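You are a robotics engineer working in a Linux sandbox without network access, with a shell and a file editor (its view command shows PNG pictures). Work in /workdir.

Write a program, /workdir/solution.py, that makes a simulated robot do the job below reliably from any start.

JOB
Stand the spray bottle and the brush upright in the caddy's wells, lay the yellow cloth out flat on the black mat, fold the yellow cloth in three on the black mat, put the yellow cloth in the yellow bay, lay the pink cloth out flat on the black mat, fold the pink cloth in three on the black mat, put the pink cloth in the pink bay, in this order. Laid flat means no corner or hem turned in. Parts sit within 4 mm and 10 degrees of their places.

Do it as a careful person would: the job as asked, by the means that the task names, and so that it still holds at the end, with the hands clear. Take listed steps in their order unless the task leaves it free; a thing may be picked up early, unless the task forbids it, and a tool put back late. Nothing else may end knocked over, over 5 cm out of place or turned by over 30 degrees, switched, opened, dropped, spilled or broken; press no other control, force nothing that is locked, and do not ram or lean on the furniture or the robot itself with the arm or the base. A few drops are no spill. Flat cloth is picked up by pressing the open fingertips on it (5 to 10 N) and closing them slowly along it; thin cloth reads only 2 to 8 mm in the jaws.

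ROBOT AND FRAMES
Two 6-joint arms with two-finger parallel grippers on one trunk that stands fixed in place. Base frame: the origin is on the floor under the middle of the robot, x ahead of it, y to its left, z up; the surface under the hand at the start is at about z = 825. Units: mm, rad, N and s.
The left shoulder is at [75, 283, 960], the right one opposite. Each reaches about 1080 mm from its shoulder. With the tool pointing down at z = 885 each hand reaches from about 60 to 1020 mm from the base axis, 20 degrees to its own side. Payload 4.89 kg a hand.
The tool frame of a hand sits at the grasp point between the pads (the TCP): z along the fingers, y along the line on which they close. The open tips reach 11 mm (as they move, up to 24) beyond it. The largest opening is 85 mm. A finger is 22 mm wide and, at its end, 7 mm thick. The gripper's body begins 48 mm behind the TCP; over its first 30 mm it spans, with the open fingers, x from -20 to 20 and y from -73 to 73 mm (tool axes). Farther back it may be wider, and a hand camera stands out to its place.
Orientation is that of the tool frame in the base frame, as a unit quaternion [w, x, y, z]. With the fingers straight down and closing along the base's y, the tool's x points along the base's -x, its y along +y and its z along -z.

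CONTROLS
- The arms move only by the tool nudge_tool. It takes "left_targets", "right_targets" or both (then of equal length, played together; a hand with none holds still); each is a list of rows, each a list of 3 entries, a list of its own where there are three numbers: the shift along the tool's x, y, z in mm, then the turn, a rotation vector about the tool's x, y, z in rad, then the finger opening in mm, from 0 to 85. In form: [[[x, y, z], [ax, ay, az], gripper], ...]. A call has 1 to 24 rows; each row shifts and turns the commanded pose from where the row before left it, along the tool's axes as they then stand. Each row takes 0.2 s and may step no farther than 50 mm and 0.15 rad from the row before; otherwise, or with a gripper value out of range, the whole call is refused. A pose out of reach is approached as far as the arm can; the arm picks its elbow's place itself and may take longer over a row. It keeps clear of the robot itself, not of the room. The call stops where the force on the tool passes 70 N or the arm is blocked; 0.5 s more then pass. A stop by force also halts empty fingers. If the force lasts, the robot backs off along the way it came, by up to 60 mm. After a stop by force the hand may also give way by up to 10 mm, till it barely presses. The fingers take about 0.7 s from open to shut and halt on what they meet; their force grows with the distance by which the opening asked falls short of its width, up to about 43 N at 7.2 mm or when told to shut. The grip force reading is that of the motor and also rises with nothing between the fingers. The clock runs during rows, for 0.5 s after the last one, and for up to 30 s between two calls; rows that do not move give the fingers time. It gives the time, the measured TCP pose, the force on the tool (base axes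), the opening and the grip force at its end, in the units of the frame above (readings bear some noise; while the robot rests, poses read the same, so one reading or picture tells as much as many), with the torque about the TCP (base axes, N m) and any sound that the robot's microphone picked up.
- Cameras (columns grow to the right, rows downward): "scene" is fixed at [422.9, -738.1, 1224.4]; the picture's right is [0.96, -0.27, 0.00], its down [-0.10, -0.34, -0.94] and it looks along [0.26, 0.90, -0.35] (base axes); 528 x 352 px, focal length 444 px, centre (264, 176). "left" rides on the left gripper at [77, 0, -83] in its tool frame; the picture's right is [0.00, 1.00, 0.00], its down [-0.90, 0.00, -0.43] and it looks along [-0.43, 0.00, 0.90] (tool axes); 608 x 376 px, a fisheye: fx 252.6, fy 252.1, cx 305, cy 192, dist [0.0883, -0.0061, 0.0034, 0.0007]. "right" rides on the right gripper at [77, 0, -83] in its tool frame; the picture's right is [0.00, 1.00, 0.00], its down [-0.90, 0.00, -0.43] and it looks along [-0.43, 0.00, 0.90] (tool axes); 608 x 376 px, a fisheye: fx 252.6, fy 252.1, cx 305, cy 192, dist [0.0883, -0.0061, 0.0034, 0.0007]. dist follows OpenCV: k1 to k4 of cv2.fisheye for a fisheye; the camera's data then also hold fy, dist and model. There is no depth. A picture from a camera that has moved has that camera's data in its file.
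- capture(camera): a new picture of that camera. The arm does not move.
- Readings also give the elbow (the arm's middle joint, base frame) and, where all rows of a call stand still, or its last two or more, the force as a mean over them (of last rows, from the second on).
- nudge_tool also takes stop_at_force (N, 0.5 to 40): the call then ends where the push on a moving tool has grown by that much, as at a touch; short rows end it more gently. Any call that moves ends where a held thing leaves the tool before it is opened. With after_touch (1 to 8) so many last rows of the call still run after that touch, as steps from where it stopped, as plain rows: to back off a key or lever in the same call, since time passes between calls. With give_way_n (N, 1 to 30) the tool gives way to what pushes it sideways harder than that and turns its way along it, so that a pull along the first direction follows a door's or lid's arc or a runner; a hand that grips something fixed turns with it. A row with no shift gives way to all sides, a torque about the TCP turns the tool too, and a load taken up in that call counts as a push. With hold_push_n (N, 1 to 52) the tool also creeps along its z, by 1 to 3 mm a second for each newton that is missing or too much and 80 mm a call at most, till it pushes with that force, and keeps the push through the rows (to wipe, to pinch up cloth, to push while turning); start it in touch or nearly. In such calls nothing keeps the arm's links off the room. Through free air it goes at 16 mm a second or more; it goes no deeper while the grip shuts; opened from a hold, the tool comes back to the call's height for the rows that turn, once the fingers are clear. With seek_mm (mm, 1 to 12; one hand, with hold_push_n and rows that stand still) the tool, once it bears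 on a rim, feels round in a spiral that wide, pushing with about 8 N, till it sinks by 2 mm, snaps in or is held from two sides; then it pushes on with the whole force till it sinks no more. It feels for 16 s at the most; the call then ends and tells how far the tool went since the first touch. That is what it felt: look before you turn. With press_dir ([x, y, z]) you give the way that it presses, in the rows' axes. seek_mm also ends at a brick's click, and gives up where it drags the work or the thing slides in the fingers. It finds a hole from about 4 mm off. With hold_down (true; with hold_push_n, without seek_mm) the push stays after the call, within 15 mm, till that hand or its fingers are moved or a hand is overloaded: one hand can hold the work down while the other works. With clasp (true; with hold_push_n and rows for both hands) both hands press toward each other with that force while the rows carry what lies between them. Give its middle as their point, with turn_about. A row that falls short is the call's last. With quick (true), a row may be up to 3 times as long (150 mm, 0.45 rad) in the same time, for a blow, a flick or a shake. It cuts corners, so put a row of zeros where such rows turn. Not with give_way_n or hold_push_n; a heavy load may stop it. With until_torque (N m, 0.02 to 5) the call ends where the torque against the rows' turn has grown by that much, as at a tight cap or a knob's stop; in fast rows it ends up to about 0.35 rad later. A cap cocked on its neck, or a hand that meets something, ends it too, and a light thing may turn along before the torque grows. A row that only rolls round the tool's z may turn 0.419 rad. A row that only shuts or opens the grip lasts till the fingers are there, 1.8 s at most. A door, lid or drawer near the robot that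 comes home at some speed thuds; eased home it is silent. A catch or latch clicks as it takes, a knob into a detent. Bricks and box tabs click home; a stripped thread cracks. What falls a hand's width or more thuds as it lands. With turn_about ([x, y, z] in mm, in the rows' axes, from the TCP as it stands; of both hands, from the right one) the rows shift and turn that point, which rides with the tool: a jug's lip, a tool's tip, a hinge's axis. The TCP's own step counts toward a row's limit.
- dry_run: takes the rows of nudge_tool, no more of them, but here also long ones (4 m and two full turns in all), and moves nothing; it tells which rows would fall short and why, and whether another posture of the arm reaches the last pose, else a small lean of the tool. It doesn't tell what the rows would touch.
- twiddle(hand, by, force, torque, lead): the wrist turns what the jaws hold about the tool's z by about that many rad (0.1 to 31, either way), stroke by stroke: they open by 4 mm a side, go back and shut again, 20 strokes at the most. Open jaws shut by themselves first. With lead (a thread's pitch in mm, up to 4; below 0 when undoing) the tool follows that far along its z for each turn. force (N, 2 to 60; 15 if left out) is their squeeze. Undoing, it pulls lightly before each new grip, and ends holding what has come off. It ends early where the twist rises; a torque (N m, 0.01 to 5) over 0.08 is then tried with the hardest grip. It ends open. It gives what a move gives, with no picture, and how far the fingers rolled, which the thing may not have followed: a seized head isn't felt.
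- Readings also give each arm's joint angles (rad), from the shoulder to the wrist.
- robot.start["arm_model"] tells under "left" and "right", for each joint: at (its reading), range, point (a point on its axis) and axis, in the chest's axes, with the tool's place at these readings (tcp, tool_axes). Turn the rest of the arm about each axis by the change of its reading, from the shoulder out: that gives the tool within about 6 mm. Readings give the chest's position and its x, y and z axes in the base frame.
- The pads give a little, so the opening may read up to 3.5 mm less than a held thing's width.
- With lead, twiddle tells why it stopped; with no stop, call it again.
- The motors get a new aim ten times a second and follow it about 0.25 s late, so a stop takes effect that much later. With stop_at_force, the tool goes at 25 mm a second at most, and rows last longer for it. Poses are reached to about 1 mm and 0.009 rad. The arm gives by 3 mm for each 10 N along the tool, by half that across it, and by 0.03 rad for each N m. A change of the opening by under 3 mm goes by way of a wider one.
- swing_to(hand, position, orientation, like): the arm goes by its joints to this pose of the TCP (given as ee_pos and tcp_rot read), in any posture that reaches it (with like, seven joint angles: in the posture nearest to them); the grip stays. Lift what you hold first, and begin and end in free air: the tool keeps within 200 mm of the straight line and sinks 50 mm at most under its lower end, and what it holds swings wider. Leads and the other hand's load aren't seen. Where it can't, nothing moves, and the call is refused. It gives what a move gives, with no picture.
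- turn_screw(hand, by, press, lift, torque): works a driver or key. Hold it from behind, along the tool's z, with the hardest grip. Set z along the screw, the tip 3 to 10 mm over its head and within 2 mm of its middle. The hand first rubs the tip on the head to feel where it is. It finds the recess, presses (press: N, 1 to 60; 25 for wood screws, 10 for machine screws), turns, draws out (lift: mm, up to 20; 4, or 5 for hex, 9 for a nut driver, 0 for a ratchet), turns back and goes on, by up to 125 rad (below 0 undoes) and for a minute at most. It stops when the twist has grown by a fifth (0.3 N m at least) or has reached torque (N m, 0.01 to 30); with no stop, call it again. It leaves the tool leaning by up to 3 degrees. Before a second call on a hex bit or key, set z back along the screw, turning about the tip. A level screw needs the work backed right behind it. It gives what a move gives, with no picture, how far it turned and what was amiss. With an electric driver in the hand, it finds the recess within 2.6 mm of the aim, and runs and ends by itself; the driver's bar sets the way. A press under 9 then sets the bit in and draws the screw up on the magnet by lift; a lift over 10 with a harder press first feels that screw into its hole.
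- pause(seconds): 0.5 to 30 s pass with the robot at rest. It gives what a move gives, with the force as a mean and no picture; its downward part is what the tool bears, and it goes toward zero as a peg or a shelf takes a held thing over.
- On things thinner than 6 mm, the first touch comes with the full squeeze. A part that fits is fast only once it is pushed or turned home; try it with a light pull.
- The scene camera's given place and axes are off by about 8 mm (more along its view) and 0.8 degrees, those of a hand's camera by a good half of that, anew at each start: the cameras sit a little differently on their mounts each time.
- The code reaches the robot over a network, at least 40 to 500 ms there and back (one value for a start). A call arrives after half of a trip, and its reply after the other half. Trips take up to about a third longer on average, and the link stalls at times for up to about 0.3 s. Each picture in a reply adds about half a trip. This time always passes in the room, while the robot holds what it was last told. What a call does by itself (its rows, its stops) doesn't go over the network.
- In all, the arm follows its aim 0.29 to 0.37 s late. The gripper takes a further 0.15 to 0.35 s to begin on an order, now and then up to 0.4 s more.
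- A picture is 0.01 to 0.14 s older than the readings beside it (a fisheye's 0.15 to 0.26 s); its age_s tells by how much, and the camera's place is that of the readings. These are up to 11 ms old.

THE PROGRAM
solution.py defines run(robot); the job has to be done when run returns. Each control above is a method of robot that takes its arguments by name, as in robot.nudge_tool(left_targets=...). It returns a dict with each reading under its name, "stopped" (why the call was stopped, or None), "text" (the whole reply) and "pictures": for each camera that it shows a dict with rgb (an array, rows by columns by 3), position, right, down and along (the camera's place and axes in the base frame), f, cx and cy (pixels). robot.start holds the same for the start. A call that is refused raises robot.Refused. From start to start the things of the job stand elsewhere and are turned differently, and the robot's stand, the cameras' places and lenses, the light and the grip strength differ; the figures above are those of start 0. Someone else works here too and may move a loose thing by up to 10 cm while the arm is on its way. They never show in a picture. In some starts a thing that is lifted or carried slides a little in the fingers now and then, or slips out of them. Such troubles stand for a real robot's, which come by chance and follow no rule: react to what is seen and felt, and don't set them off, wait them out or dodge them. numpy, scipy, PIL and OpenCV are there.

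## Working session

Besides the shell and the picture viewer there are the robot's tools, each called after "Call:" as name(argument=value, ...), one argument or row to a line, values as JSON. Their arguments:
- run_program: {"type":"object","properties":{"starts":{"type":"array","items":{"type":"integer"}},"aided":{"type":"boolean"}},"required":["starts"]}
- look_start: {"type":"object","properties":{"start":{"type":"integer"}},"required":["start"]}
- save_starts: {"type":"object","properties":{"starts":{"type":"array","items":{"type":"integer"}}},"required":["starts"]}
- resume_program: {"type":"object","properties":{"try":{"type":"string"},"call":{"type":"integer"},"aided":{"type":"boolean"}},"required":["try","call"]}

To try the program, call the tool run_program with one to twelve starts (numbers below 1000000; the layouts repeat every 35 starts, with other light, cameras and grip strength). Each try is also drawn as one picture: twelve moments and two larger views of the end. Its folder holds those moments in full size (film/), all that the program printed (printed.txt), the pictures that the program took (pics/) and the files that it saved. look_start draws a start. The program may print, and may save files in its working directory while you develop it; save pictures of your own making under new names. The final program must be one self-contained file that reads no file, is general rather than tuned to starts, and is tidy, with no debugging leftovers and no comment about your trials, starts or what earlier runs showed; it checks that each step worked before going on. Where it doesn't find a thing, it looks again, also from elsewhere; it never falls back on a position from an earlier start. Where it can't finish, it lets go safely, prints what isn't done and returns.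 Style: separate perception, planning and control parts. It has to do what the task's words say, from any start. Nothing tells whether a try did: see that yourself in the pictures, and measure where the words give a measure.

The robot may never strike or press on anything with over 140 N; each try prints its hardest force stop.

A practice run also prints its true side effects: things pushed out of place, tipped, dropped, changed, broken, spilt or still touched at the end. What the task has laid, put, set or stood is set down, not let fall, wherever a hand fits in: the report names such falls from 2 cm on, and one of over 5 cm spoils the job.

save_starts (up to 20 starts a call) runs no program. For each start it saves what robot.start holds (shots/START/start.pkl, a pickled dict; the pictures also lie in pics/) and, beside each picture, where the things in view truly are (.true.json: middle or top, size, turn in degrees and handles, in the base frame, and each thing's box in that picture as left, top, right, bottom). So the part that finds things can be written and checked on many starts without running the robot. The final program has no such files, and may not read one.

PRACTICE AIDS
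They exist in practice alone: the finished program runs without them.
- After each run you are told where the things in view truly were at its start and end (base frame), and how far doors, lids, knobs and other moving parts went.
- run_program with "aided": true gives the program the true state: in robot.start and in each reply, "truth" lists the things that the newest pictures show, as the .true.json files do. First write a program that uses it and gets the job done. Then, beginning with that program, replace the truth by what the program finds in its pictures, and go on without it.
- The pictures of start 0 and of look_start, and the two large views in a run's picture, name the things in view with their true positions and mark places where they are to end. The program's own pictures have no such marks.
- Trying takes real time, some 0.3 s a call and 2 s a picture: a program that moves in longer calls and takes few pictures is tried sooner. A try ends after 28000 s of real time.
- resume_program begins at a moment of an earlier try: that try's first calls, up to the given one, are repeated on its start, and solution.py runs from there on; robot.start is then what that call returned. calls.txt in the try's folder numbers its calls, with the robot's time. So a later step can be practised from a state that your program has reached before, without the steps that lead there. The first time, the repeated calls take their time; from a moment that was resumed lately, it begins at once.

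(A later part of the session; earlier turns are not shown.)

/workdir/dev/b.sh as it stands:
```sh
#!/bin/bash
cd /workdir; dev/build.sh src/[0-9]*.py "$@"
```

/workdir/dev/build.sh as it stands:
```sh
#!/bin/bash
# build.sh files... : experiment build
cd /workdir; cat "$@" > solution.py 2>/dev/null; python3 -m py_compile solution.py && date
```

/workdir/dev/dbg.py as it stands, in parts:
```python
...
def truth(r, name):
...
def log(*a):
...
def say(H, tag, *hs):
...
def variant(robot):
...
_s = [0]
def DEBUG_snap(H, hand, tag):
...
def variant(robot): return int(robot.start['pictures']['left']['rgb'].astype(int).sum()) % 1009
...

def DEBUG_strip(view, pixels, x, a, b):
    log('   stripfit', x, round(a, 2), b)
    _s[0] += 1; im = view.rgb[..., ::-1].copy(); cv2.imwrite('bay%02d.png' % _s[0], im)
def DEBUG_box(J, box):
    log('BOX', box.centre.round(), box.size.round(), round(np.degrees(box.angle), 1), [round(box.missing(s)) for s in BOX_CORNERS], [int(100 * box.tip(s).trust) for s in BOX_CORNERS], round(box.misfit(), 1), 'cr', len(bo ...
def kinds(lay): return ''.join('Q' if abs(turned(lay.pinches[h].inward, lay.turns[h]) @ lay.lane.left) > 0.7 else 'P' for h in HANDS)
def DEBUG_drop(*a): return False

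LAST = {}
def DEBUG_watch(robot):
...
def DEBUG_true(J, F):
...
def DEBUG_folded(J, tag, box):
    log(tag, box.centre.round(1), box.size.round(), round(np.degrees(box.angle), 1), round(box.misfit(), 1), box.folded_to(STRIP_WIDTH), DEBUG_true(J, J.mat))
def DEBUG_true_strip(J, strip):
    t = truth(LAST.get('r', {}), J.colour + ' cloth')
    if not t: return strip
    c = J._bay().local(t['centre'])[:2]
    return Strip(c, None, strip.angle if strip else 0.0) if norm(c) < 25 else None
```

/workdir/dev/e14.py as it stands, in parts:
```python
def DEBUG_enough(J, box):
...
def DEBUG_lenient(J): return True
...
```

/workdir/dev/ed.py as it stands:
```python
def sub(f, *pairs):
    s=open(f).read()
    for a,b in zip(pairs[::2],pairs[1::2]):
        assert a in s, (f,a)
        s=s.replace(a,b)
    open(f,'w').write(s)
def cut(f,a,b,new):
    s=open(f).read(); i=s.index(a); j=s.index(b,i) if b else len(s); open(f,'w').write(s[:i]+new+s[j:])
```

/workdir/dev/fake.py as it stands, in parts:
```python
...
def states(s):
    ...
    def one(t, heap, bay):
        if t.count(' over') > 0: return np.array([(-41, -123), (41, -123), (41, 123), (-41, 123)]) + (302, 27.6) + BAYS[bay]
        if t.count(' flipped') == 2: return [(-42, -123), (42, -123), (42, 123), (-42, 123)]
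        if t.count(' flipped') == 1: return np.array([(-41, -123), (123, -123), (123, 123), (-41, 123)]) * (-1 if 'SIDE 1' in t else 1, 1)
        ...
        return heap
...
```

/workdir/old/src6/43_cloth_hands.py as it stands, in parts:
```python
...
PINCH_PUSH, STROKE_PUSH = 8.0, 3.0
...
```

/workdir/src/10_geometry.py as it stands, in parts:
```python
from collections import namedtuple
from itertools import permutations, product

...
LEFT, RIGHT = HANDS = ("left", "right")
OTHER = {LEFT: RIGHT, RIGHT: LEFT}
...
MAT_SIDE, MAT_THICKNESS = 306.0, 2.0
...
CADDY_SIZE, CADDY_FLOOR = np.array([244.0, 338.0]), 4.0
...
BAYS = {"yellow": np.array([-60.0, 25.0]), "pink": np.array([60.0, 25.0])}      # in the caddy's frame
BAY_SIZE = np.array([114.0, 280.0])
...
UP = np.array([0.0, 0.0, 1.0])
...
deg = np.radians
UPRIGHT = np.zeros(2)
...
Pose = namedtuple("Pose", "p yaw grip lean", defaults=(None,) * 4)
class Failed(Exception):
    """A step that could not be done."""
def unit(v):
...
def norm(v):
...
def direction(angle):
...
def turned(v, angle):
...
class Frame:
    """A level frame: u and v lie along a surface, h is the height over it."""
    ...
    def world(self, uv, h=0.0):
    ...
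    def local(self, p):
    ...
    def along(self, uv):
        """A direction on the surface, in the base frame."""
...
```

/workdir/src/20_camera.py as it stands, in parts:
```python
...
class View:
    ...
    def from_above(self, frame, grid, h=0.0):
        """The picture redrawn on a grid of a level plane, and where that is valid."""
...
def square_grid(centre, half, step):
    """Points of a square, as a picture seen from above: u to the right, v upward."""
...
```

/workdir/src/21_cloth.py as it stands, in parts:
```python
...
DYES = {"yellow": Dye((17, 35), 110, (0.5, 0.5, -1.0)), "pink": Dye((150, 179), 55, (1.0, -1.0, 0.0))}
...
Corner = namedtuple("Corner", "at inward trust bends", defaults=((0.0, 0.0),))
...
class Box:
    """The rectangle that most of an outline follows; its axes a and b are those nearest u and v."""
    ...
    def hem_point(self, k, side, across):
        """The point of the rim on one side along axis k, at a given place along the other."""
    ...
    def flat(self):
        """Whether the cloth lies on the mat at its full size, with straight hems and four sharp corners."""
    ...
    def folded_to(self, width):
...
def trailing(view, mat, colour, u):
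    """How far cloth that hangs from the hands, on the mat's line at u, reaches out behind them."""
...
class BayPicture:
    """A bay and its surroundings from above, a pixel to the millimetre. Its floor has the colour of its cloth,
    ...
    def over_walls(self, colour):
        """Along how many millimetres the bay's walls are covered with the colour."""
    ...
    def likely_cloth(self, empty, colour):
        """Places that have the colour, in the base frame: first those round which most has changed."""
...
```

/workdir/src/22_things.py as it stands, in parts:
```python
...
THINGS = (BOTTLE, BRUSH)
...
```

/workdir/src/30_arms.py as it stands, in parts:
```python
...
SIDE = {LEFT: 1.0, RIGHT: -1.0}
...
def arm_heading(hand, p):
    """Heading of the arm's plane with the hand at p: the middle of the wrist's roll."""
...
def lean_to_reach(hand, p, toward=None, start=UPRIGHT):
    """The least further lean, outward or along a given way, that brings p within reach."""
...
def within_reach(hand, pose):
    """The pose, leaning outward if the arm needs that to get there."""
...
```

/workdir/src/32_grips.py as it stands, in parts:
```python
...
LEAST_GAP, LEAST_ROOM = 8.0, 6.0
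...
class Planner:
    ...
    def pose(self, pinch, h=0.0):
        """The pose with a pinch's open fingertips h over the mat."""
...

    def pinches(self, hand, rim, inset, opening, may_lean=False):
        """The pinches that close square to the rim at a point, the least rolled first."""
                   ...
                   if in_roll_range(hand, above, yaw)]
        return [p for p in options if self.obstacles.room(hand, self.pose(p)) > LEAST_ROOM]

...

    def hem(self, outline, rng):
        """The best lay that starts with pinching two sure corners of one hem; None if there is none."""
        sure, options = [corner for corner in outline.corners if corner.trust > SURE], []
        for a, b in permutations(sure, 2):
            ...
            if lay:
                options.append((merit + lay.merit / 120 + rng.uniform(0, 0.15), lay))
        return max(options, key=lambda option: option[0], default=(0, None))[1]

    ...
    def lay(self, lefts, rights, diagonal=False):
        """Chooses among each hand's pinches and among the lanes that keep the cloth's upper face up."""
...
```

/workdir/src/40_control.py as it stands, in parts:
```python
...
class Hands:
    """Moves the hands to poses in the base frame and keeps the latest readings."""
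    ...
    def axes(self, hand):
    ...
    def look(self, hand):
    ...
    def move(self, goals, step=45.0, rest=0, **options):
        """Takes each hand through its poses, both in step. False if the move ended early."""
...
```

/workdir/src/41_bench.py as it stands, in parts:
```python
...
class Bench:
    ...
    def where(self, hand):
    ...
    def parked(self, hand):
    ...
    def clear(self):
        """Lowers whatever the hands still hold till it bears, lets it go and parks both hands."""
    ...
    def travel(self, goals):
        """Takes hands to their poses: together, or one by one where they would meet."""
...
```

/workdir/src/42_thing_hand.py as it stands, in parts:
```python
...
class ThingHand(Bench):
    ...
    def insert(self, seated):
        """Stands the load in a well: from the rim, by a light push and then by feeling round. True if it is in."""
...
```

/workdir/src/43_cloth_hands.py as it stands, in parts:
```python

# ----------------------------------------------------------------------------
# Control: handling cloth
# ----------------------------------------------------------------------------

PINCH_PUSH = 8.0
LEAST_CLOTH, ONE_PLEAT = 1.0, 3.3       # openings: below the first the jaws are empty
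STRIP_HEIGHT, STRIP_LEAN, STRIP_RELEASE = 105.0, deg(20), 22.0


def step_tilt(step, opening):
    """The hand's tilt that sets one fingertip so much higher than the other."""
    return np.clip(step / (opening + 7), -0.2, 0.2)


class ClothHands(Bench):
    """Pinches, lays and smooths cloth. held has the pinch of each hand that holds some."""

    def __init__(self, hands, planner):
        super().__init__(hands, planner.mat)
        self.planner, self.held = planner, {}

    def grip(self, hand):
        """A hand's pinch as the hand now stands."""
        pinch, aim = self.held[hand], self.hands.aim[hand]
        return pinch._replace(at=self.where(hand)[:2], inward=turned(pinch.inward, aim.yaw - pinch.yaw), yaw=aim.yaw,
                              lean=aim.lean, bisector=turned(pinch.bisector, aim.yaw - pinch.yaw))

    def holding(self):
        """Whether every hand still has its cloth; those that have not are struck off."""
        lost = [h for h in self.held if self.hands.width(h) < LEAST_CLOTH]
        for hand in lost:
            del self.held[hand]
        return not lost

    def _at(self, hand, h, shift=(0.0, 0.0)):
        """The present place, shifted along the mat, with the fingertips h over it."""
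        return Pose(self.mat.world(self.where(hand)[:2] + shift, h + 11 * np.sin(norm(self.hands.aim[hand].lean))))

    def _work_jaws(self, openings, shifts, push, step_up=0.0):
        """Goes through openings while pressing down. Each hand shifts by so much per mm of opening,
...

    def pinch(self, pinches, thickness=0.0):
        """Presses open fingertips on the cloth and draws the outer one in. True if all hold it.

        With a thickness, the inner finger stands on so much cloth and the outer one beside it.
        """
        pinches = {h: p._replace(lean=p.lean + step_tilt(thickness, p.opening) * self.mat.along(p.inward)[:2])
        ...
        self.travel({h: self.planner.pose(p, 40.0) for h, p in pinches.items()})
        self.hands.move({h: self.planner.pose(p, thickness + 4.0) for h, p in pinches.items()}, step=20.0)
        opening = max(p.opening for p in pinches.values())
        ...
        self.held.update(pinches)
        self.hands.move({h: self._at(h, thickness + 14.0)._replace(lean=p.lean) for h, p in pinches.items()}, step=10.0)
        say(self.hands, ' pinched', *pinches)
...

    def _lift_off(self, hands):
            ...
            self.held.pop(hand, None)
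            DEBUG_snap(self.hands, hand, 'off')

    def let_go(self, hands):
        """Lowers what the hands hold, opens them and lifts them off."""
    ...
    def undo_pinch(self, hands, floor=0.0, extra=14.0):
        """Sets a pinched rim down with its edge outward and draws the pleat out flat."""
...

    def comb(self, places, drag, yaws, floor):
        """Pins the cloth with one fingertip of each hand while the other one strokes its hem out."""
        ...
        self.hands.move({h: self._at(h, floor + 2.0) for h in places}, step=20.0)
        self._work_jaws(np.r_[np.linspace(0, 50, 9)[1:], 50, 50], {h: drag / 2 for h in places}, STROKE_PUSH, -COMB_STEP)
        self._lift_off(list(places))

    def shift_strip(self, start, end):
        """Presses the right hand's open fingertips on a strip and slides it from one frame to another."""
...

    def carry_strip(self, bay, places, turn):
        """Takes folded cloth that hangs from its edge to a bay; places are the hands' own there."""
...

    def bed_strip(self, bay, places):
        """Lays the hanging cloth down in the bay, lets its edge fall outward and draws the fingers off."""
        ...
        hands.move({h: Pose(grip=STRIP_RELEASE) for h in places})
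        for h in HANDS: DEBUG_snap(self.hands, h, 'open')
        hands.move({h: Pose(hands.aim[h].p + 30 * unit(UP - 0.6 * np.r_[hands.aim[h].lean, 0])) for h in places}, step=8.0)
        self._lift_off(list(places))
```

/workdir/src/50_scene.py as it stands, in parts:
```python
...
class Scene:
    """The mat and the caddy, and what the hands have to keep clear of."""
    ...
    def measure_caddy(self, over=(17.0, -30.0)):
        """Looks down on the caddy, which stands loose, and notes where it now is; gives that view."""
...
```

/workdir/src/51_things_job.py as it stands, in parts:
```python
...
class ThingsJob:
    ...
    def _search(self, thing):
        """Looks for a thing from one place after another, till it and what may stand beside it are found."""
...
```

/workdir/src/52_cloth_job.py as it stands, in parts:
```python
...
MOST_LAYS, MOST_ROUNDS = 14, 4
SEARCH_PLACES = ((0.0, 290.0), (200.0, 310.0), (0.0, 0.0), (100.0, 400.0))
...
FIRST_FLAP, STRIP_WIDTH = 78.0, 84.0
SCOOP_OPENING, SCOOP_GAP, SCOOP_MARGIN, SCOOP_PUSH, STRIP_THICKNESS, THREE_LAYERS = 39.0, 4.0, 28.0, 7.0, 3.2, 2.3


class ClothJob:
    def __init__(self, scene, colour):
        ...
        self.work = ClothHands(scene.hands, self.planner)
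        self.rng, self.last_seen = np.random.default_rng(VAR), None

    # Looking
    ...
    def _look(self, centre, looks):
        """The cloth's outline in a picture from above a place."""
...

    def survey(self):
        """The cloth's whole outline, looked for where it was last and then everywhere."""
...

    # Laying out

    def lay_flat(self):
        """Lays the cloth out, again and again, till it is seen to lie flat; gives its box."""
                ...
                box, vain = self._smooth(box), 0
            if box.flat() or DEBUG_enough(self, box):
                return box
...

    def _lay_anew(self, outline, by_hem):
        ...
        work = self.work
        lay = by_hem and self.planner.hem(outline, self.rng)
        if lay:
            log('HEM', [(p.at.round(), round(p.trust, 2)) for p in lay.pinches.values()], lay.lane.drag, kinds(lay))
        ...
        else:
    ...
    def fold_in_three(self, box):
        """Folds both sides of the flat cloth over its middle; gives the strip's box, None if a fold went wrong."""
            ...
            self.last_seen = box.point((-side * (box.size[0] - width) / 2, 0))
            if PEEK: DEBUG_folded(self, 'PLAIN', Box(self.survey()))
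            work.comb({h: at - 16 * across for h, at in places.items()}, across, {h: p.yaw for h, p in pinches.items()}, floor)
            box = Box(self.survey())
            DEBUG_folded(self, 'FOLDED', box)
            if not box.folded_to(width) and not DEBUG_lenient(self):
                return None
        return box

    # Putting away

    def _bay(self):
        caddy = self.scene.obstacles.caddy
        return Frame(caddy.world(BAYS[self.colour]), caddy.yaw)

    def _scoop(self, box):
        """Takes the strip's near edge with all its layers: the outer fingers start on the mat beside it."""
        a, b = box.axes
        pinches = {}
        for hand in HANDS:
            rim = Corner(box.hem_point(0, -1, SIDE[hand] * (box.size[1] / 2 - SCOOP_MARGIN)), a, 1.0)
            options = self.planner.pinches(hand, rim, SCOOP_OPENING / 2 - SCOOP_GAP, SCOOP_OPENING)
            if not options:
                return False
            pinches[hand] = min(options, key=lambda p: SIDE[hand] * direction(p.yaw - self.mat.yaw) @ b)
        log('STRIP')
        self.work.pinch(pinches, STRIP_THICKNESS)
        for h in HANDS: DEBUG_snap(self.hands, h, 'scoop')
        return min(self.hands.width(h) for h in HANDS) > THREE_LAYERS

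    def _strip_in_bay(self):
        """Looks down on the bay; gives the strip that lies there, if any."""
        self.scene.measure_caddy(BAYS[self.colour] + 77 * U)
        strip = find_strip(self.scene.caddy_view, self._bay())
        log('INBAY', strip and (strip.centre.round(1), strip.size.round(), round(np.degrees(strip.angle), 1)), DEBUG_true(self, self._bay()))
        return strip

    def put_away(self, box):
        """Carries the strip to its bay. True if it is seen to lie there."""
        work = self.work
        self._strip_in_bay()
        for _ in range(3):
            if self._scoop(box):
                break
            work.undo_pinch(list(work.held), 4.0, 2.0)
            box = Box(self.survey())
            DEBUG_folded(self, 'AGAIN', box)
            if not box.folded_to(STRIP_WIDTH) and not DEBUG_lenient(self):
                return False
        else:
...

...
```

```bash
cd /workdir && rm -rf old/src7 && cp -r src old/src7 && cat > /tmp/e1.py <<'EOF'
import sys; sys.path.insert(0,'dev')
from ed import *
sub('src/43_cloth_hands.py',
"STRIP_HEIGHT, STRIP_LEAN, STRIP_RELEASE = 105.0, deg(20), 22.0\n",
"COMB_STEP, COMB_OPENING = 1.0, 50.0\nHANGING_PLACE, STRIP_HEIGHT, STRIP_LEAN, STRIP_RELEASE = 90.0, 105.0, deg(20), 22.0\n",
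"""        self._work_jaws(np.r_[np.linspace(0, 50, 9)[1:], 50, 50], {h: drag / 2 for h in places}, STROKE_PUSH, -COMB_STEP)
""","""        openings = np.r_[np.linspace(0, COMB_OPENING, 9)[1:], COMB_OPENING, COMB_OPENING]
        self._work_jaws(openings, {h: drag / 2 for h in places}, STROKE_PUSH, -COMB_STEP)
""")
cut('src/43_cloth_hands.py','    def carry_strip','    def bed_strip','''    def hoist_strip(self, bay, places, turn):
        """Lifts folded cloth by its edge till it hangs over the mat, in line with the hands' places in a bay."""
        goals = {}
        for hand, place in places.items():
            hanging = self.mat.world((HANGING_PLACE, self.mat.local(bay.world(place))[1]), STRIP_HEIGHT)
            goals[hand] = [Pose(self.mat.world(self.where(hand)[:2] + 15 * U, 60.0)),
                           Pose(hanging, self.hands.aim[hand].yaw + turn)]
        self.hands.move(goals, step=25.0)
        say(self.hands, ' hoisted', LEFT, RIGHT)
        return self.holding()

    def carry_strip(self, bay, places):
        """Takes the hanging cloth over the caddy's walls to a bay."""
        goals = {}
        for hand, place in places.items():
            over = bay.world(place + 35 * U, STRIP_HEIGHT + 12)
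            lean = lean_to_reach(hand, over - 50 * UP, bay.along(U)[:2], STRIP_LEAN * bay.along(U)[:2])
            goals[hand] = [Pose(self.hands.aim[hand].p + 14 * UP + self.mat.along(20 * U)), Pose(over, lean=lean)]
        self.hands.move(goals, step=25.0)
        say(self.hands, ' over', LEFT, RIGHT)
        return self.holding()

    def bring_back(self):
        """Lifts whatever is still held till it hangs free, and lets it down on the mat."""
        hands = self.hands
        if len(self.held) == 1:
            (hand,) = self.held
            self.travel({OTHER[hand]: self.parked(OTHER[hand])})
            aim, high = hands.aim[hand], self.mat.world((10.0, 0.0), 360.0)
            lift = [aim._replace(p=self.mat.world(self.where(hand), h)) for h in (120.0, 240.0, 360.0)]
            yaw = np.clip(aim.yaw, *(arm_heading(hand, high) + np.array([-2.4, 2.4])))
            hands.move({hand: [within_reach(hand, pose) for pose in lift + [Pose(high, yaw, 0.0, UPRIGHT)]]}, step=30.0)
            hands.move({hand: [Pose(self.mat.world((60.0, 0.0), 260.0)), Pose(self.mat.world((-110.0, 0.0), 30.0))]}, step=30.0)
        elif self.held:
            hands.move({h: [Pose(self.mat.world((u, self.where(h)[1]), height), lean=UPRIGHT)
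                            for u, height in ((HANGING_PLACE - 30, STRIP_HEIGHT + 20), (-90.0, 20.0))] for h in HANDS}, step=25.0)
        self.let_go(list(self.held))

''')
sub('src/43_cloth_hands.py',"        for h in HANDS: DEBUG_snap(self.hands, h, 'open')\n","")
sub('src/32_grips.py','''    def hem(self, outline, rng):
        """The best lay that starts with pinching two sure corners of one hem; None if there is none."""
''','''    def hem(self, outline, open_side, rng):
        """The best lay that starts with pinching two sure corners of one hem; None if there is none.

        open_side is the way toward the loose hem of a cloth known to be folded, else zero.
        """
''',
"                options.append((merit + lay.merit / 120 + rng.uniform(0, 0.15), lay))",
"""                loose = unit(a.at + b.at - 2 * outline.centre) @ open_side
                options.append((merit + lay.merit / 120 + 0.4 * loose + rng.uniform(0, 0.15), lay))""")
f='src/52_cloth_job.py'
sub(f,"SCOOP_OPENING, SCOOP_GAP, SCOOP_MARGIN, SCOOP_PUSH, STRIP_THICKNESS, THREE_LAYERS = 39.0, 4.0, 28.0, 7.0, 3.2, 2.3\n",
"""SCOOP_OPENING, SCOOP_GAP, SCOOP_PUSH, THREE_LAYERS = 39.0, 4.0, 7.0, 2.3
SCOOPS = ((3.2, 28.0), (4.2, 40.0), (3.6, 20.0))        # the strip's thickness, and the fingers' distance from its ends
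MOST_TRAILING, BAY_FLOOR, SLIP = 85.0, CADDY_FLOOR - MAT_THICKNESS, 3.5
""",
"        self.rng, self.last_seen = np.random.default_rng(VAR), None\n",
"        self.rng, self.last_seen, self.open_side = np.random.default_rng(VAR), None, np.zeros(2)\n        self.empty_bay, self.put = None, False\n",
"        lay = by_hem and self.planner.hem(outline, self.rng)\n",
"        lay = by_hem and self.planner.hem(outline, self.open_side, self.rng)\n        self.open_side = np.zeros(2)\n",
"            if PEEK: DEBUG_folded(self, 'PLAIN', Box(self.survey()))\n","            self.open_side = across\n",
" and not DEBUG_lenient(self):\n                return None"," or DEBUG_force(self, 'fold%d' % side):\n                return None",
"box.flat() or DEBUG_enough(self, box)","box.flat()",
)
cut(f,'    def survey','    # Laying out','''    def _search(self):
        for place in ([] if self.last_seen is None else [self.last_seen]) + list(SEARCH_PLACES):
            outline = self._look(place, (U, -U) if 80 < place[1] else (U, V, -U, -V))
            if outline is None:
                continue
            if outline.hidden.sum() > 10 or norm(outline.centre - place) > 110:
                long_way = np.argmax(np.ptp(outline.points, axis=0))
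                outline = self._look(outline.centre, ((V, -V), (U, -U))[long_way]) or outline
            self.last_seen = outline.centre
            return outline
        return None

    def survey(self):
        """The cloth's whole outline, looked for where it was last, then all over the table and in the caddy."""
        outline = self._search() or (self._fetch_from_caddy() and self._search())
        if not outline:
            raise Failed(f"the {self.colour} cloth was not found")
        return outline

    def _bay(self):
        caddy = self.scene.obstacles.caddy
        return Frame(caddy.world(BAYS[self.colour]), caddy.yaw)

    def _bay_picture(self):
        view = self.scene.measure_caddy(BAYS[self.colour] + 52 * U)
        DEBUG_bay(self, view)
        return BayPicture(view, self._bay())

    def _strip_in_bay(self):
        """The folded cloth as it lies in its bay; None if it doesn't."""
        picture = self._bay_picture()
        strip, over = picture.strip(self.empty_bay), picture.over_walls(self.colour)
        log('INBAY', strip and (strip.centre.round(1), round(np.degrees(strip.angle), 1)), over, DEBUG_true(self, self._bay()))
        return strip if over <= 15 and not DEBUG_force(self, 'bay') else None

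''')
cut(f,'    # Putting away',None,'''    # Putting away

    def _scoop(self, box, thickness, margin):
        """Takes the strip's near edge with all its layers: the outer fingers start on the mat beside it."""
        a, b = box.axes
        pinches = {}
        for hand in HANDS:
            rim = Corner(box.hem_point(0, -1, SIDE[hand] * (box.size[1] / 2 - margin)), a, 1.0)
            options = self.planner.pinches(hand, rim, SCOOP_OPENING / 2 - SCOOP_GAP, SCOOP_OPENING)
            if not options:
                return False
            pinches[hand] = min(options, key=lambda p: SIDE[hand] * direction(p.yaw - self.mat.yaw) @ b)
        log('STRIP')
        return self.work.pinch(pinches, thickness)

    def _take_strip(self, box):
        """Scoops the strip up till both hands have enough of it; gives its last box, None if it came undone."""
        for scoop in SCOOPS:
            if self._scoop(box, *scoop) and (min(map(self.hands.width, HANDS)) > THREE_LAYERS or scoop is SCOOPS[-1]) and not DEBUG_force(self, 'scoop'):
                return box
            self.work.undo_pinch(list(self.work.held), 4.0, 2.0)
            box = Box(self.survey())
            DEBUG_folded(self, 'AGAIN', box)
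            if not box.folded_to(STRIP_WIDTH):
                break
        return None

    def _hangs_folded(self):
        """Whether no flap of the lifted strip has fallen open to trail on the mat."""
        reach = [trailing(self.hands.look(h), self.mat, self.colour, HANGING_PLACE) for h in HANDS]
        log('HANG', np.round(reach), DEBUG_true(self, self.mat)); DEBUG_lose(self)
        return max(reach) < MOST_TRAILING and not DEBUG_force(self, 'hang')

    def _comb_ends(self, strip):
        """Strokes down the top flap's two corners, which the fingers have left standing."""
        bay = self._bay()
        for end in (1, -1):
            at = self.mat.local(bay.world(strip.centre + turned(78.0 * end * V, strip.angle)))[:2]
            drag = turned(unit((-33, 37 * end)), bay.yaw + strip.angle - self.mat.yaw)
            options = self.planner.pinches(RIGHT, Corner(at, drag, 0.0), COMB_OPENING / 2, COMB_OPENING)
            log('   combend', end, len(options))
            if options:
                yaw = min((pinch.yaw for pinch in options), key=lambda yaw: abs(yaw - self.hands.aim[RIGHT].yaw))
                self.work.comb({RIGHT: at}, drag, {RIGHT: yaw}, BAY_FLOOR + 4.0)

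    def _centred(self, allowed):
        """Slides the strip to the middle of its bay. False if it isn't seen to lie there."""
        for _ in range(3):
            strip = self._strip_in_bay()
            if strip is None or (norm(strip.centre) < allowed and abs(strip.angle) < deg(5)):
                break
            bay = self._bay()
            log('NUDGE')
            self.work.shift_strip(Frame(bay.world(strip.centre), bay.yaw + strip.angle),
                                  Frame(bay.world(-SLIP * unit(strip.centre)), bay.yaw))
        return strip is not None

    def _fetch_from_caddy(self):
        """Takes the cloth back to the mat from wherever it lies in or on the caddy. False if none was got."""
        places = self._bay_picture().likely_cloth(self.empty_bay, self.colour)
        inside = (np.abs(self._bay().local(places)[:, :2]) < BAY_SIZE / 2).all(1)
        tried = []
        for at in self.mat.local(np.r_[places[inside], places[~inside]])[:, :2]:
            if len(tried) < 4 and all(norm(at - other) > 50 for other in tried):
                options = [p for way in (V, U) for p in self.planner.pinches(RIGHT, Corner(at, way, 0.0), 0.0, 40.0)]
                if options:
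                    tried.append(at)
                    log('FETCH', at.round())
                    if self.work.pinch({RIGHT: options[0]}, floor=BAY_FLOOR + 4.0):
                        self.work.bring_back()
                        self.last_seen, self.open_side = np.zeros(2), np.zeros(2)
                        return True
        return False

    def put_away(self, box):
        """Carries the strip to its bay. True if it is seen to lie there; if not, it is taken back to the mat."""
        work = self.work
        self.empty_bay = self._bay_picture()
        box = self._take_strip(box)
        if box is None:
            return False
        bay = self._bay()
        places = {h: (work.where(h)[:2] - box.centre) @ box.axes.T - SIDE[h] * V - SCOOP_PUSH * U for h in HANDS}
        if not (work.hoist_strip(bay, places, bay.yaw - self.mat.yaw - box.angle) and self._hangs_folded()
                and work.carry_strip(bay, places)):
            work.bring_back()
            return False
        work.bed_strip(bay, places)
        strip = self._strip_in_bay()
        if strip:
            self._comb_ends(strip)
        if strip and self._centred(3.0):
            return True
        self._fetch_from_caddy()
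        return False

    def do(self):
        """Lays the cloth out, folds it and puts it away, unless it is seen to lie in its bay as it was put."""
        if self.put and self._centred(7.0):
            return
        self.put, self.empty_bay = False, self.empty_bay or self._bay_picture()
        log('CLOTH', self.colour)
        for _ in range(MOST_ROUNDS):
            box = self.lay_flat(); say(self.hands, 'FLAT')
            box = self.fold_in_three(box)
            self.put = bool(box) and self.put_away(box)
            if self.put:
                say(self.hands, 'DONE ' + self.colour)
                return
        raise Failed(f"the {self.colour} cloth could not be folded and put in its bay")
''')
sub('src/43_cloth_hands.py','''    def pinch(self, pinches, thickness=0.0):
        """Presses open fingertips on the cloth and draws the outer one in. True if all hold it.

        With a thickness, the inner finger stands on so much cloth and the outer one beside it.
''','''    def pinch(self, pinches, thickness=0.0, floor=0.0):
        """Presses open fingertips on the cloth and draws the outer one in. True if all hold it.

        With a thickness, the inner finger stands on so much cloth and the outer one beside it.
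''',"self.planner.pose(p, thickness + 4.0)","self.planner.pose(p, floor + thickness + 4.0)","self._at(h, thickness + 14.0)","self._at(h, floor + thickness + 14.0)")
open('src/60_run.py','w').write('''

# ----------------------------------------------------------------------------
# The job: its steps in their order
# ----------------------------------------------------------------------------

def attempt(robot, bench, step):
    """Does a step and gives None; or lets go of everything and gives why it could not be done."""
    try:
        step()
    except (Failed, robot.Refused) as trouble:
        log('FAILED', trouble)
        try:
            bench.clear()
        except (Failed, robot.Refused) as further:
            print(f"The hands could not be cleared: {further}.")
        return str(trouble)
    return None


def run(robot):
    robot = DEBUG_begin(robot)
    try:
        scene = Scene(Hands(robot))
    except (Failed, robot.Refused) as trouble:
        print(f"Nothing is done: {trouble}.")
        return
    things = ThingsJob(scene)
    steps = {f"stand the {thing.name} in its well": partial(things.stand_in_well, thing) for thing in THINGS}
    steps.update({f"lay out, fold and put away the {colour} cloth": ClothJob(scene, colour).do for colour in DEBUG_colours()})
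    steps["take the hands away"] = scene.bench.clear
    for _ in range(2):          # each step looks first, so the second pass only does again what has come undone
        troubles = {name: attempt(robot, scene.bench, step) for name, step in steps.items()}
        say(scene.hands, 'PASS')
    undone = [f"Not done: {name}; {trouble}." for name, trouble in troubles.items() if trouble]
    print("\\n".join(undone) or "Both things stand in their wells and both cloths lie folded in their bays.")
''')
sub('src/10_geometry.py',"from itertools import","from functools import partial\nfrom itertools import")
cut('dev/dbg.py','def DEBUG_true_strip',None,'''NAMES = {'spray bottle': 'screen spray bottle', 'brush': 'dusting brush'}
def DEBUG_thing(thing):
    t = truth(LAST.get('r', {}), NAMES[thing.name])
    return 'TRUE %s top %s' % (t.get('centre'), t.get('top_z')) if t else ''
def DEBUG_begin(robot):
    global VAR
    robot = DEBUG_watch(robot); VAR = variant(robot); log('VAR', VAR); DEBUG_setup()
    return robot
def DEBUG_setup(): pass
def DEBUG_colours(): return DYES
FORCE = []
def DEBUG_force(J, what):
    if (J.colour, what) in FORCE:
        FORCE.remove((J.colour, what)); log('FORCED', what); return True
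    return False
def DEBUG_lose(J):
    for h in HANDS:
        if DEBUG_force(J, 'lose ' + h): J.hands.move({h: Pose(grip=20.0)}); J.hands.move({h: Pose(J.hands.aim[h].p + 25 * UP)}); J.hands.move({h: [Pose(grip=0.0), Pose(J.hands.aim[h].p - 25 * UP)]}, rest=3)
def DEBUG_bay(J, view):
    import pickle
    _s[0] += 1; t = truth(LAST.get('r', {}), J.colour + ' cloth'); b = J._bay()
    pickle.dump((view.__dict__, b.origin, b.yaw, J.colour, t), open('bay%02d.pkl' % _s[0], 'wb'))
    cv2.imwrite('bay%02d.jpg' % _s[0], view.from_above(b, square_grid((0, 0), 170, 0.7), 3.0)[0][..., ::-1])
''')
sub('dev/dbg.py',"def DEBUG_drop(*a): return False","def DEBUG_drop(job, thing, poses): return poses")
cut('dev/dbg.py','def DEBUG_strip','def DEBUG_box','')
sub('src/43_cloth_hands.py',"            DEBUG_snap(self.hands, hand, 'off')\n","")
open('dev/e15.py','w').write('')
sub('dev/fake.py',"if t.count(' over') > 0:","if t.count(' over ') > 0:")
EOF
python3 /tmp/e1.py && dev/b.sh dev/{dbg,e15}.py && cat runs/019_start1121/pics/*.true.json 2>/dev/null | head -c 600; ls runs/019_start1121 | head -80; (timeout 550 python3 dev/fake.py 0 1 & timeout 550 python3 dev/fake.py 11 2; wait)
```

```text
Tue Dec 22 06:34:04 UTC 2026
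bay15.png
bay24.png
bay26.png
calls.txt
film
film.png
follow.txt
log.txt
pics
printed.txt
s01_r_off.jpg
s02_r_off.jpg
s03_l_off.jpg
s04_r_off.jpg
s05_l_off.jpg
s06_r_off.jpg
s07_l_off.jpg
s08_r_off.jpg
s09_l_off.jpg
s10_r_off.jpg
s11_l_off.jpg
s12_r_off.jpg
s13_l_off.jpg
s14_r_off.jpg
s16_l_scoop.jpg
s17_r_scoop.jpg
s18_l_carry.jpg
s19_r_carry.jpg
s20_l_open.jpg
s21_r_open.jpg
s22_l_off.jpg
s23_r_off.jpg
s25_r_off.jpg
solution.py
top_01.jpg
top_02.jpg
top_03.jpg
top_04.jpg
top_05.jpg
top_06.jpg
top_07.jpg
top_08.jpg
top_09.jpg
top_10.jpg
top_11.jpg
top_12.jpg
top_13.jpg
top_14.jpg
top_15.jpg
top_16.jpg
top_17.jpg
top_18.jpg
top_19.jpg
top_20.jpg
top_21.jpg
top_22.jpg
top_23.jpg
Not done: lay out, fold and put away the yellow cloth; the yellow cloth was not found.
Not done: lay out, fold and put away the pink cloth; the pink cloth would not lie flat.
['0', '1'] calls 888 t 2013 [array([ -59.3, -143.9,    0. ]), array([  59.9, -143.7,    0. ])] ['FAILED the yellow cloth would not lie flat', 'FAILED the pink cloth would not lie flat', 'FAILED the yellow cloth was not found', 'FAILED the pink cloth would not lie flat']
Not done: lay out, fold and put away the yellow cloth; the yellow cloth was not found.
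Not done: lay out, fold and put away the pink cloth; the pink cloth would not lie flat.
['11', '2'] calls 915 t 2061 [array([ -60.5, -143.3,    0. ]), array([  59.6, -144. ,    0. ])] ['FAILED the yellow cloth would not lie flat', 'FAILED the pink cloth would not lie flat', 'FAILED the yellow cloth was not found', 'FAILED the pink cloth would not lie flat']
```

```bash
cd /workdir && sed -n 1,75p /tmp/f0/log.txt | cut -c1-170
```

```text
VAR 1
CAL [541.02, 42.1, 827.0] , -44.99 , [[-0.06641, -0.0599, -0.00563, 0.00013, 0.00047, -0.00047], [-0.18031, 0.38649, 0.18769, 0.00097, 0.00052, 0.0001]] # 0.1092388442963
cal t 14.600000000000001 wall 9
   caddyfit 291
CADDY [ 774. -152.  829.] -45.03
   inwell spray bottle [0. 0.] 0.0
   inwell brush [0. 0.] 0.0
   wellfit spray bottle [ -59.71 -144.03   17.64] 36
   spot spray bottle None 
   spot brush None 
   spot spray bottle (array([612.9, 279.5, 825. ]), array([0., 0., 1.]), 0.87) 
   spot brush (array([748.1, 352. , 825. ]), array([0., 0., 1.]), 0.86) 
PICK spray bottle [612.9 279.5 825. ] [  0. -40. -40.]
   near [612.4 279.5 825. ] [0. 0. 1.] 0.93 
   near [612.4 279.3 825. ] [0. 0. 1.] 0.96 
   arrived True [-0.  0.  0.] [0.1 0.  0. ]
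 shut t 33.099999999999994 l w32.0 wall 30
 carried t 39.69999999999999 l w32.0 wall 30
   lowered [ 0.1 -0.1 -0.8] [ 0.5 -0.5  0.9] True
   caddyfit 291
CADDY [ 774.  -151.9  829. ] -45.03
   inwell spray bottle [ 1.  -0.5] 0.85
   inwell brush [0. 0.] 0.0
   caddyfit 291
CADDY [ 774.  -151.9  829. ] -45.03
   inwell spray bottle [ 1.  -0.5] 0.85
   inwell brush [0. 0.] 0.0
   wellfit brush [  60.37 -143.89    8.15] 36
   spot brush None 
   spot brush (array([748.2, 352.1, 825. ]), array([0., 0., 1.]), 0.86) 
PICK brush [748.2 352.1 825. ] [-30. 100. 100.]
   near [749.2 351.1 825. ] [0. 0. 1.] 0.9 
   near [749.2 351.9 825. ] [0. 0. 1.] 0.97 
   arrived True [-0.  0.  0.] [-0.1  0.2  0. ]
 shut t 72.79999999999998 l w13.0 wall 42
 carried t 81.79999999999998 l w13.0 wall 42
   lowered [ 0.  -0.  -0.7] [ 0.5 -0.5  0.9] True
   caddyfit 291
CADDY [ 774.  -151.9  829. ] -45.03
   inwell spray bottle [ 1.  -0.5] 0.85
   inwell brush [0.  1.5] 0.65
   caddyfit 279
CADDY [ 774.2 -152.1  829. ] -44.99
CLOTH yellow
view 5 area 12776 hid 0 [(-101, 267, 94), (49, 236, 59), (69, 329, 43)]
ONE [-72. 270.] 0.95 0.0
 shut t 110.6 l w2.5 wall 48
 pinched t 111.5 l w2.5 wall 48
 trailed t 119.8 l w2.5 wall 48
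view 6 area 20545 hid 7 [(0, 1, 98)]
DIAG [-4. 30.] 0.98 d 215 [-1. -0.] QQ 0.0
 shut t 130.3 r w2.5 wall 50
 pinched t 131.0 r w2.5 wall 50
 taut 207 t 134.0 l w2.5 r w2.5 wall 50
 laid t 137.1 l w2.5 r w2.5 wall 51
view 7 area 19433 hid 283 [(73, 30, 90)]
SECOND [44. 26.] 0.91 d 194 [0. 1.] PP 0.0
 shut t 151.29999999999998 r w2.5 wall 53
 pinched t 151.99999999999997 r w2.5 wall 53
 taut 199 t 155.99999999999997 l w2.5 r w2.5 wall 53
 laid t 159.89999999999998 l w2.5 r w2.5 wall 53
view 8 area 59885 hid 0 [(-122, 121, 94), (-122, -121, 97), (122, 121, 93)]
BOX [-0.  0.] [246. 246.] -0.0 [1, 16, 1, 2] [97, 1, 93, 94] 11.3 cr 0 A 0.990 
UNROLL (1, -1) False
view 9 area 59810 hid 0 [(-122, 121, 94), (-122, -121, 93), (122, 121, 93)]
BOX [0. 0.] [246. 246.] -0.0 [1, 16, 1, 1] [93, 1, 93, 94] 11.3 cr 0 A 0.988 
UNROLL (1, -1) False
view 10 area 59980 hid 0 [(-121, 121, 95), (-122, -121, 97), (122, 121, 93)]
BOX [-0.  0.] [246. 246.] -0.0 [1, 16, 1, 2] [97, 1, 93, 95] 11.5 cr 0 A 0.991 
HEM [(array([-105.,   98.]), np.float64(0.95)), (array([105.,  98.]), np.float64(0.93))] [0. 1.] PP
 shut t 198.8 l w2.5 r w2.5 wall 60
 pinched t 199.70000000000002 l w2.5 r w2.5 wall 60
 taut 206 t 203.1 l w2.5 r w2.5 wall 61
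 laid t 207.0 l w2.5 r w2.5 wall 61
view 11 area 59942 hid 0 [(-122, 121, 92), (-122, -121, 90), (122, 121, 92)]
```

```bash
cd /workdir && sed -n 76,125p /tmp/f0/log.txt | cut -c1-170
```

```text
BOX [0. 0.] [246. 246.] 0.1 [1, 16, 2, 1] [90, 1, 92, 92] 11.5 cr 0 A 0.991 
UNROLL (1, -1) False
view 12 area 60184 hid 0 [(-122, 121, 93), (-121, -122, 89), (122, -121, 96), (122, 121, 95)]
BOX [0. 0.] [246. 246.] 0.0 [1, 1, 2, 1] [89, 96, 95, 93] 1.0 cr 0 A 0.995 
FLAT t 226.0 wall 65
 shut t 233.70000000000002 l w2.5 r w2.5 wall 65
 pinched t 234.60000000000002 l w2.5 r w2.5 wall 65
 flipped t 237.90000000000003 l w2.5 r w2.5 wall 66
view 13 area 40197 hid 0 [(-39, 122, 90), (-39, -121, 94), (122, -121, 93), (122, 122, 95)]
FOLDED [41.3  0.4] [164. 246.] -0.0 1.1 False 
 shut t 255.70000000000005 l w2.5 r w2.5 wall 68
 pinched t 256.6 l w2.5 r w2.5 wall 68
 flipped t 259.90000000000003 l w2.5 r w2.5 wall 68
view 14 area 20614 hid 0 [(-40, 122, 97), (-40, -122, 98), (41, -122, 98), (40, 123, 94)]
FOLDED [0.3 0.7] [ 84. 246.] -0.1 1.1 True 
   caddyfit 279
CADDY [ 774.1 -152.   829. ] -45.0
STRIP
 shut t 281.4 l w5.0 r w5.0 wall 72
 pinched t 282.29999999999995 l w5.0 r w5.0 wall 72
 hoisted t 284.19999999999993 l w5.0 r w5.0 wall 72
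HANG [130. 130.] 
view 15 area 20563 hid 0 [(-40, 122, 94), (-41, -122, 97), (41, -122, 97), (41, 122, 93)]
HEM [(array([ 17., 105.]), np.float64(0.94)), (array([-25., -98.]), np.float64(0.97))] [1. 0.] PP
 shut t 300.5999999999999 l w5.0 r w5.0 wall 76
 pinched t 301.2999999999999 l w5.0 r w5.0 wall 76
 taut 203 t 305.8999999999999 l w5.0 r w5.0 wall 76
 laid t 309.7999999999999 l w5.0 r w5.0 wall 76
view 16 area 20588 hid 0 [(-41, 122, 98), (-41, -121, 85), (41, -121, 87), (41, 122, 94)]
HEM [(array([ 17., 105.]), np.float64(0.95)), (array([  18., -104.]), np.float64(0.87))] [1. 0.] PP
 shut t 326.59999999999985 l w5.0 r w5.0 wall 79
 pinched t 327.29999999999984 l w5.0 r w5.0 wall 79
 taut 205 t 330.49999999999983 l w5.0 r w5.0 wall 79
 laid t 334.3999999999998 l w5.0 r w5.0 wall 80
view 17 area 20590 hid 0 [(-41, 122, 98), (-41, -121, 85), (41, -121, 90), (41, 122, 95)]
ONE [-24.  98.] 0.97 0.0
 shut t 354.69999999999976 l w5.0 wall 82
 pinched t 355.59999999999974 l w5.0 wall 82
 trailed t 362.89999999999975 l w5.0 wall 82
view 18 area 20590 hid 0 [(-41, 122, 98), (-41, -121, 85), (41, -121, 90), (41, 122, 95)]
 trailed t 375.2999999999997 l w5.0 wall 84
view 19 area 20590 hid 0 [(-41, 122, 98), (-41, -121, 85), (41, -121, 90), (41, 122, 95)]
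 trailed t 388.09999999999974 l w5.0 wall 86
view 20 area 20590 hid 0 [(-41, 122, 98), (-41, -121, 85), (41, -121, 90), (41, 122, 95)]
view 21 area 20535 hid 0 [(-41, 122, 96), (-40, -121, 89), (41, -120, 87), (41, 123, 98)]
view 22 area 20510 hid 0 [(-40, 122, 89), (-40, -122, 92), (41, -121, 90), (41, 122, 91)]
HEM [(array([ 18., 105.]), np.float64(0.91)), (array([  17., -104.]), np.float64(0.9))] [1. 0.] PP
 shut t 412.4999999999997 l w5.0 r w5.0 wall 92
 pinched t 413.3999999999997 l w5.0 r w5.0 wall 92
 taut 205 t 416.5999999999997 l w5.0 r w5.0 wall 92
```

```bash
cd /workdir && cat > /tmp/e1.py <<'EOF'
import sys; sys.path.insert(0,'dev')
from ed import *
sub('dev/fake.py',"        if t.count(' flipped') == 2:","        if ' hoisted' in t: return [(80, -123), (100, -123), (100, 123), (80, 123)]\n        if t.count(' flipped') == 2:")
open('dev/e15.py','w').write('''
DROP = {}
def DEBUG_setup():
    rng = np.random.default_rng(VAR)
    DROP[THINGS[VAR % 2].name] = rng.uniform(0.15, 0.97)
    FORCE.append(('yellow', ['fold-1', 'fold1', 'hang', 'bay', 'lose left', 'lose right', 'bay'][VAR % 7]))
    if VAR % 3 == 0: FORCE.append(('yellow', 'scoop'))
    log('PLAN', DROP, FORCE)
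def DEBUG_colours(): return ['yellow']
def DEBUG_drop(job, thing, poses):
    if thing.name not in DROP: return poses
    k = int(DROP.pop(thing.name) * len(poses)); log('DROPPING at', job.mat.local(poses[k].p).round())
    return poses[:k] + [p._replace(grip=thing.width + 6.0) for p in (poses[k:] + poses[-1:] * 4)[:4]] + (poses[k + 4:] or poses[-1:]) + poses[-1:] * 3
''')
open('dev/e0.py','w').write('')
EOF
python3 /tmp/e1.py && dev/b.sh dev/{dbg,e0}.py && (timeout 550 python3 dev/fake.py 0 1 & timeout 550 python3 dev/fake.py 11 2; wait); grep -n -A40 'HANG' /tmp/f0/log.txt | grep -v 'view\|shut\|pinched' | cut -c1-150 | head -70
```

```text
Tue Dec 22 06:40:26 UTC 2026
Both things stand in their wells and both cloths lie folded in their bays.
['11', '2'] calls 249 t 518 [array([ -60.5, -143.3,    0. ]), array([  59.6, -144. ,    0. ])] []
Both things stand in their wells and both cloths lie folded in their bays.
['0', '1'] calls 249 t 514 [array([ -59.3, -143.9,    0. ]), array([  59.9, -143.7,    0. ])] []
97:HANG [2. 8.] 
98- over t 286.29999999999995 l w5.0 r w5.0 wall 76
99- bedded t 289.79999999999995 l w5.0 r w5.0 wall 76
100-   caddyfit 279
101-CADDY [ 774.1 -152.   829. ] -45.0
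102-   strip Strip(centre=array([0., 0.]), angle=np.float64(0.0)) [25. 25. 25. 25.]
103-INBAY (array([0., 0.]), np.float64(0.0)) 0 
104-   combend 1 0
105-   combend -1 0
106-   caddyfit 279
107-CADDY [ 774.1 -152.   829. ] -44.99
108-   strip Strip(centre=array([0., 0.]), angle=np.float64(0.0)) [25. 25. 24. 25.]
109-INBAY (array([0., 0.]), np.float64(0.0)) 0 
110-DONE yellow t 296.8999999999999 wall 78
111-   caddyfit 217
112-CADDY [ 774.2 -152.1  829. ] -45.01
113-CLOTH pink
116-ONE [141. 338.] 0.96 0.0
119- trailed t 320.59999999999985 l w2.5 wall 84
121-DIAG [-5. 30.] 0.99 d 215 [-1. -0.] QQ 0.0
124- taut 202 t 334.59999999999985 l w2.5 r w2.5 wall 86
125- laid t 337.6999999999999 l w2.5 r w2.5 wall 86
127-SECOND [44. 26.] 0.91 d 192 [0. 1.] PP 0.0
130- taut 204 t 356.7999999999998 l w2.5 r w2.5 wall 88
131- laid t 360.69999999999976 l w2.5 r w2.5 wall 89
133-BOX [-0.  0.] [246. 246.] -0.0 [1, 16, 1, 2] [98, 1, 93, 95] 11.6 cr 0 A 0.992 
134-UNROLL (1, -1) False
136-BOX [0. 0.] [246. 246.] -0.0 [1, 16, 1, 1] [96, 1, 94, 95] 11.4 cr 0 A 0.991 
137-UNROLL (1, -1) False
--
167:HANG [2. 8.] 
168- over t 487.89999999999924 l w5.0 r w5.0 wall 108
169- bedded t 491.39999999999924 l w5.0 r w5.0 wall 108
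170-   caddyfit 217
171-CADDY [ 774.2 -152.1  829. ] -45.01
172-   strip Strip(centre=array([0., 0.]), angle=np.float64(0.0)) [25. 25. 25. 25.]
173-INBAY (array([0., 0.]), np.float64(0.0)) 0 
174-   combend 1 0
175-   combend -1 0
176-   caddyfit 217
177-CADDY [ 774.2 -152.1  829. ] -45.02
178-   strip Strip(centre=array([0., 0.]), angle=np.float64(0.0)) [25. 25. 25. 25.]
179-INBAY (array([0., 0.]), np.float64(0.0)) 0 
180-DONE pink t 498.4999999999992 wall 110
181-PASS t 501.7999999999992 wall 111
182-   caddyfit 291
183-CADDY [ 774.1 -152.   829. ] -45.01
184-   inwell spray bottle [ 0.5 -0.5] 0.85
185-   inwell brush [0. 2.] 0.65
186-   caddyfit 291
187-CADDY [ 774.1 -152.   829. ] -45.03
188-   inwell spray bottle [ 0.5 -0.5] 0.85
189-   inwell brush [0.  1.5] 0.65
190-   caddyfit 279
191-CADDY [ 774.1 -152.   829. ] -45.0
192-   strip Strip(centre=array([0., 0.]), angle=np.float64(0.0)) [25. 25. 25. 25.]
193-INBAY (array([0., 0.]), np.float64(0.0)) 0 
194-   caddyfit 217
195-CADDY [ 774.2 -152.1  829. ] -45.01
196-   strip Strip(centre=array([0., 0.]), angle=np.float64(0.0)) [25. 25. 25. 25.]
197-INBAY (array([0., 0.]), np.float64(0.0)) 0 
198-PASS t 514.0999999999991 wall 116
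```

```bash
cd /workdir && cat > /tmp/e1.py <<'EOF'
import sys; sys.path.insert(0,'dev')
from ed import *
sub('src/32_grips.py',"def pinches(self, hand, rim, inset, opening, may_lean=False):","def pinches(self, hand, rim, inset, opening, may_lean=False, room=LEAST_ROOM):",
"self.pose(p)) > LEAST_ROOM]","self.pose(p)) > room]")
cut('src/52_cloth_job.py',"    def _comb_ends","    def _centred",'''    def _comb_ends(self, strip):
        """Strokes down the top flap's two corners, which the fingers have left standing."""
        bay = self._bay()
        for end in (1, -1):
            drag = turned(unit((-33, 37 * end)), bay.yaw + strip.angle - self.mat.yaw)
            pin = self.mat.local(bay.world(strip.centre + turned(78.0 * end * V, strip.angle)))[:2]
            options = [(pin - back * drag, pinch.yaw) for back in (0, 5, 10, 16) for pinch in self.planner.pinches(
                RIGHT, Corner(pin, drag, 0.0), COMB_OPENING / 2 - back, COMB_OPENING, room=2.0)]
            log('   combend', end, len(options), options[:1], pin)
            if options:
                self.work.comb({RIGHT: options[0][0]}, drag, {RIGHT: options[0][1]}, BAY_FLOOR + 4.0)

''')
EOF
python3 /tmp/e1.py && dev/b.sh dev/{dbg,e0}.py && (timeout 550 python3 dev/fake.py 0 1 & timeout 550 python3 dev/fake.py 12 2; wait); grep -h 'combend\|!!' /tmp/f0/log.txt /tmp/f12/log.txt| cut -c1-150 | head -70
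```

```text
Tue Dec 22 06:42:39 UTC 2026
Both things stand in their wells and both cloths lie folded in their bays.
['12', '2'] calls 257 t 543 [array([ -59.3, -143.9,    0. ]), array([  60.7, -144.3,    0. ])] []
Both things stand in their wells and both cloths lie folded in their bays.
['0', '1'] calls 261 t 547 [array([ -59.3, -143.9,    0. ]), array([  59.9, -143.7,    0. ])] []
   combend 1 8 [(array([242.14, 130.52]), np.float64(-0.05708246399372796))] [242.14 130.52]
   combend -1 8 [(array([242.12, -25.48]), np.float64(1.6278754276136977))] [242.12 -25.48]
   combend 1 0 [] [362.23 130.5 ]
   combend -1 8 [(array([362.15, -25.5 ]), np.float64(1.62752965904828))] [362.15 -25.5 ]
   combend 1 0 [] [242.22 130.45]
   combend -1 8 [(array([242.18, -25.55]), np.float64(1.6278451886870675))] [242.18 -25.55]
   combend 1 0 [] [361.73 130.38]
   combend -1 8 [(array([361.71, -25.62]), np.float64(1.6279174109852192))] [361.71 -25.62]
```

```bash
cd /workdir && cat > /tmp/e1.py <<'EOF'
import sys; sys.path.insert(0,'dev')
from ed import *
cut('src/43_cloth_hands.py',"    def comb(","    def shift_strip",'''    def comb(self, pins, floor):
        """Pins the cloth with one fingertip of each hand while the other one opens away inward, to stroke a hem out."""
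        tilt = step_tilt(COMB_STEP, 0.0)
        self.travel({h: Pose(self.mat.world(p.at, 40.0), p.yaw, 0.0, p.lean + tilt * self.mat.along(p.inward)[:2])
                     for h, p in pins.items()})
        self.hands.move({h: self._at(h, floor + 2.0) for h in pins}, step=20.0)
        openings = np.r_[np.linspace(0, COMB_OPENING, 9)[1:], COMB_OPENING, COMB_OPENING]
        self._work_jaws(openings, {h: p.inward / 2 for h, p in pins.items()}, STROKE_PUSH, -COMB_STEP)
        self._lift_off(list(pins))

''')
sub('src/52_cloth_job.py',"work.comb({h: at - 16 * across for h, at in places.items()}, across, {h: p.yaw for h, p in pinches.items()}, floor)",
"work.comb({h: pinch._replace(at=places[h] - 16 * across) for h, pinch in pinches.items()}, floor)")
cut('src/52_cloth_job.py',"            options = [(pin - back","    def _centred",'''            options = [pinch._replace(at=pin - back * drag) for back in (0, 5, 10, 16) for pinch in self.planner.pinches(
                RIGHT, Corner(pin, drag, 0.0), COMB_OPENING / 2 - back, COMB_OPENING, may_lean=True, room=2.0)]
            log('   combend', end, len(options), options and (options[0].at - pin, np.degrees(options[0].lean)))
            if options:
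                self.work.comb({RIGHT: options[0]}, BAY_FLOOR + 4.0)

''')
EOF
python3 /tmp/e1.py && dev/b.sh dev/{dbg,e0}.py && (timeout 550 python3 dev/fake.py 0 1 & timeout 550 python3 dev/fake.py 12 2; wait); grep -h 'combend\|!!' /tmp/f0/log.txt /tmp/f12/log.txt| cut -c1-150 | head -70;  dev/b.sh dev/{dbg,e15}.py && (timeout 350 python3 dev/fake.py 28 3 & timeout 350 python3 dev/fake.py 32 4; wait)
```

```text
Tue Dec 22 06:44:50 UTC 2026
Both things stand in their wells and both cloths lie folded in their bays.
['12', '2'] calls 265 t 554 [array([ -59.3, -143.9,    0. ]), array([  60.7, -144.3,    0. ])] []
Both things stand in their wells and both cloths lie folded in their bays.
['0', '1'] calls 265 t 554 [array([ -59.3, -143.9,    0. ]), array([  59.9, -143.7,    0. ])] []
   combend 1 8 (array([0., 0.]), array([0., 0.]))
   combend -1 8 (array([0., 0.]), array([0., 0.]))
   combend 1 4 (array([0., 0.]), array([ 3.99, -0.23]))
   combend -1 8 (array([0., 0.]), array([0., 0.]))
   combend 1 8 (array([0., 0.]), array([ 5.99, -0.34]))
   combend -1 8 (array([0., 0.]), array([0., 0.]))
   combend 1 3 (array([ 3.33, -3.73]), array([13.98, -0.8 ]))
   combend -1 8 (array([0., 0.]), array([0., 0.]))
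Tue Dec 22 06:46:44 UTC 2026
Both things stand in their wells and both cloths lie folded in their bays.
['32', '4'] calls 182 t 396 [array([ -59.4, -144.1,    0. ]), array([  60.1, -143.9,    0. ])] []
Not done: stand the brush in its well; the brush could not be stood in its well.
Not done: lay out, fold and put away the yellow cloth; the yellow cloth was not found.
['28', '3'] calls 415 t 943 [array([ -60.3, -143.8,    0. ]), array([-304.3,  124.4,    5.5])] ['FAILED the brush could not be stood in its well', '!! GAP 5 t 540.199999999999', '!! GAP 5 t 542.699999999999', '!! GAP 5 t 543.599999999999']
```

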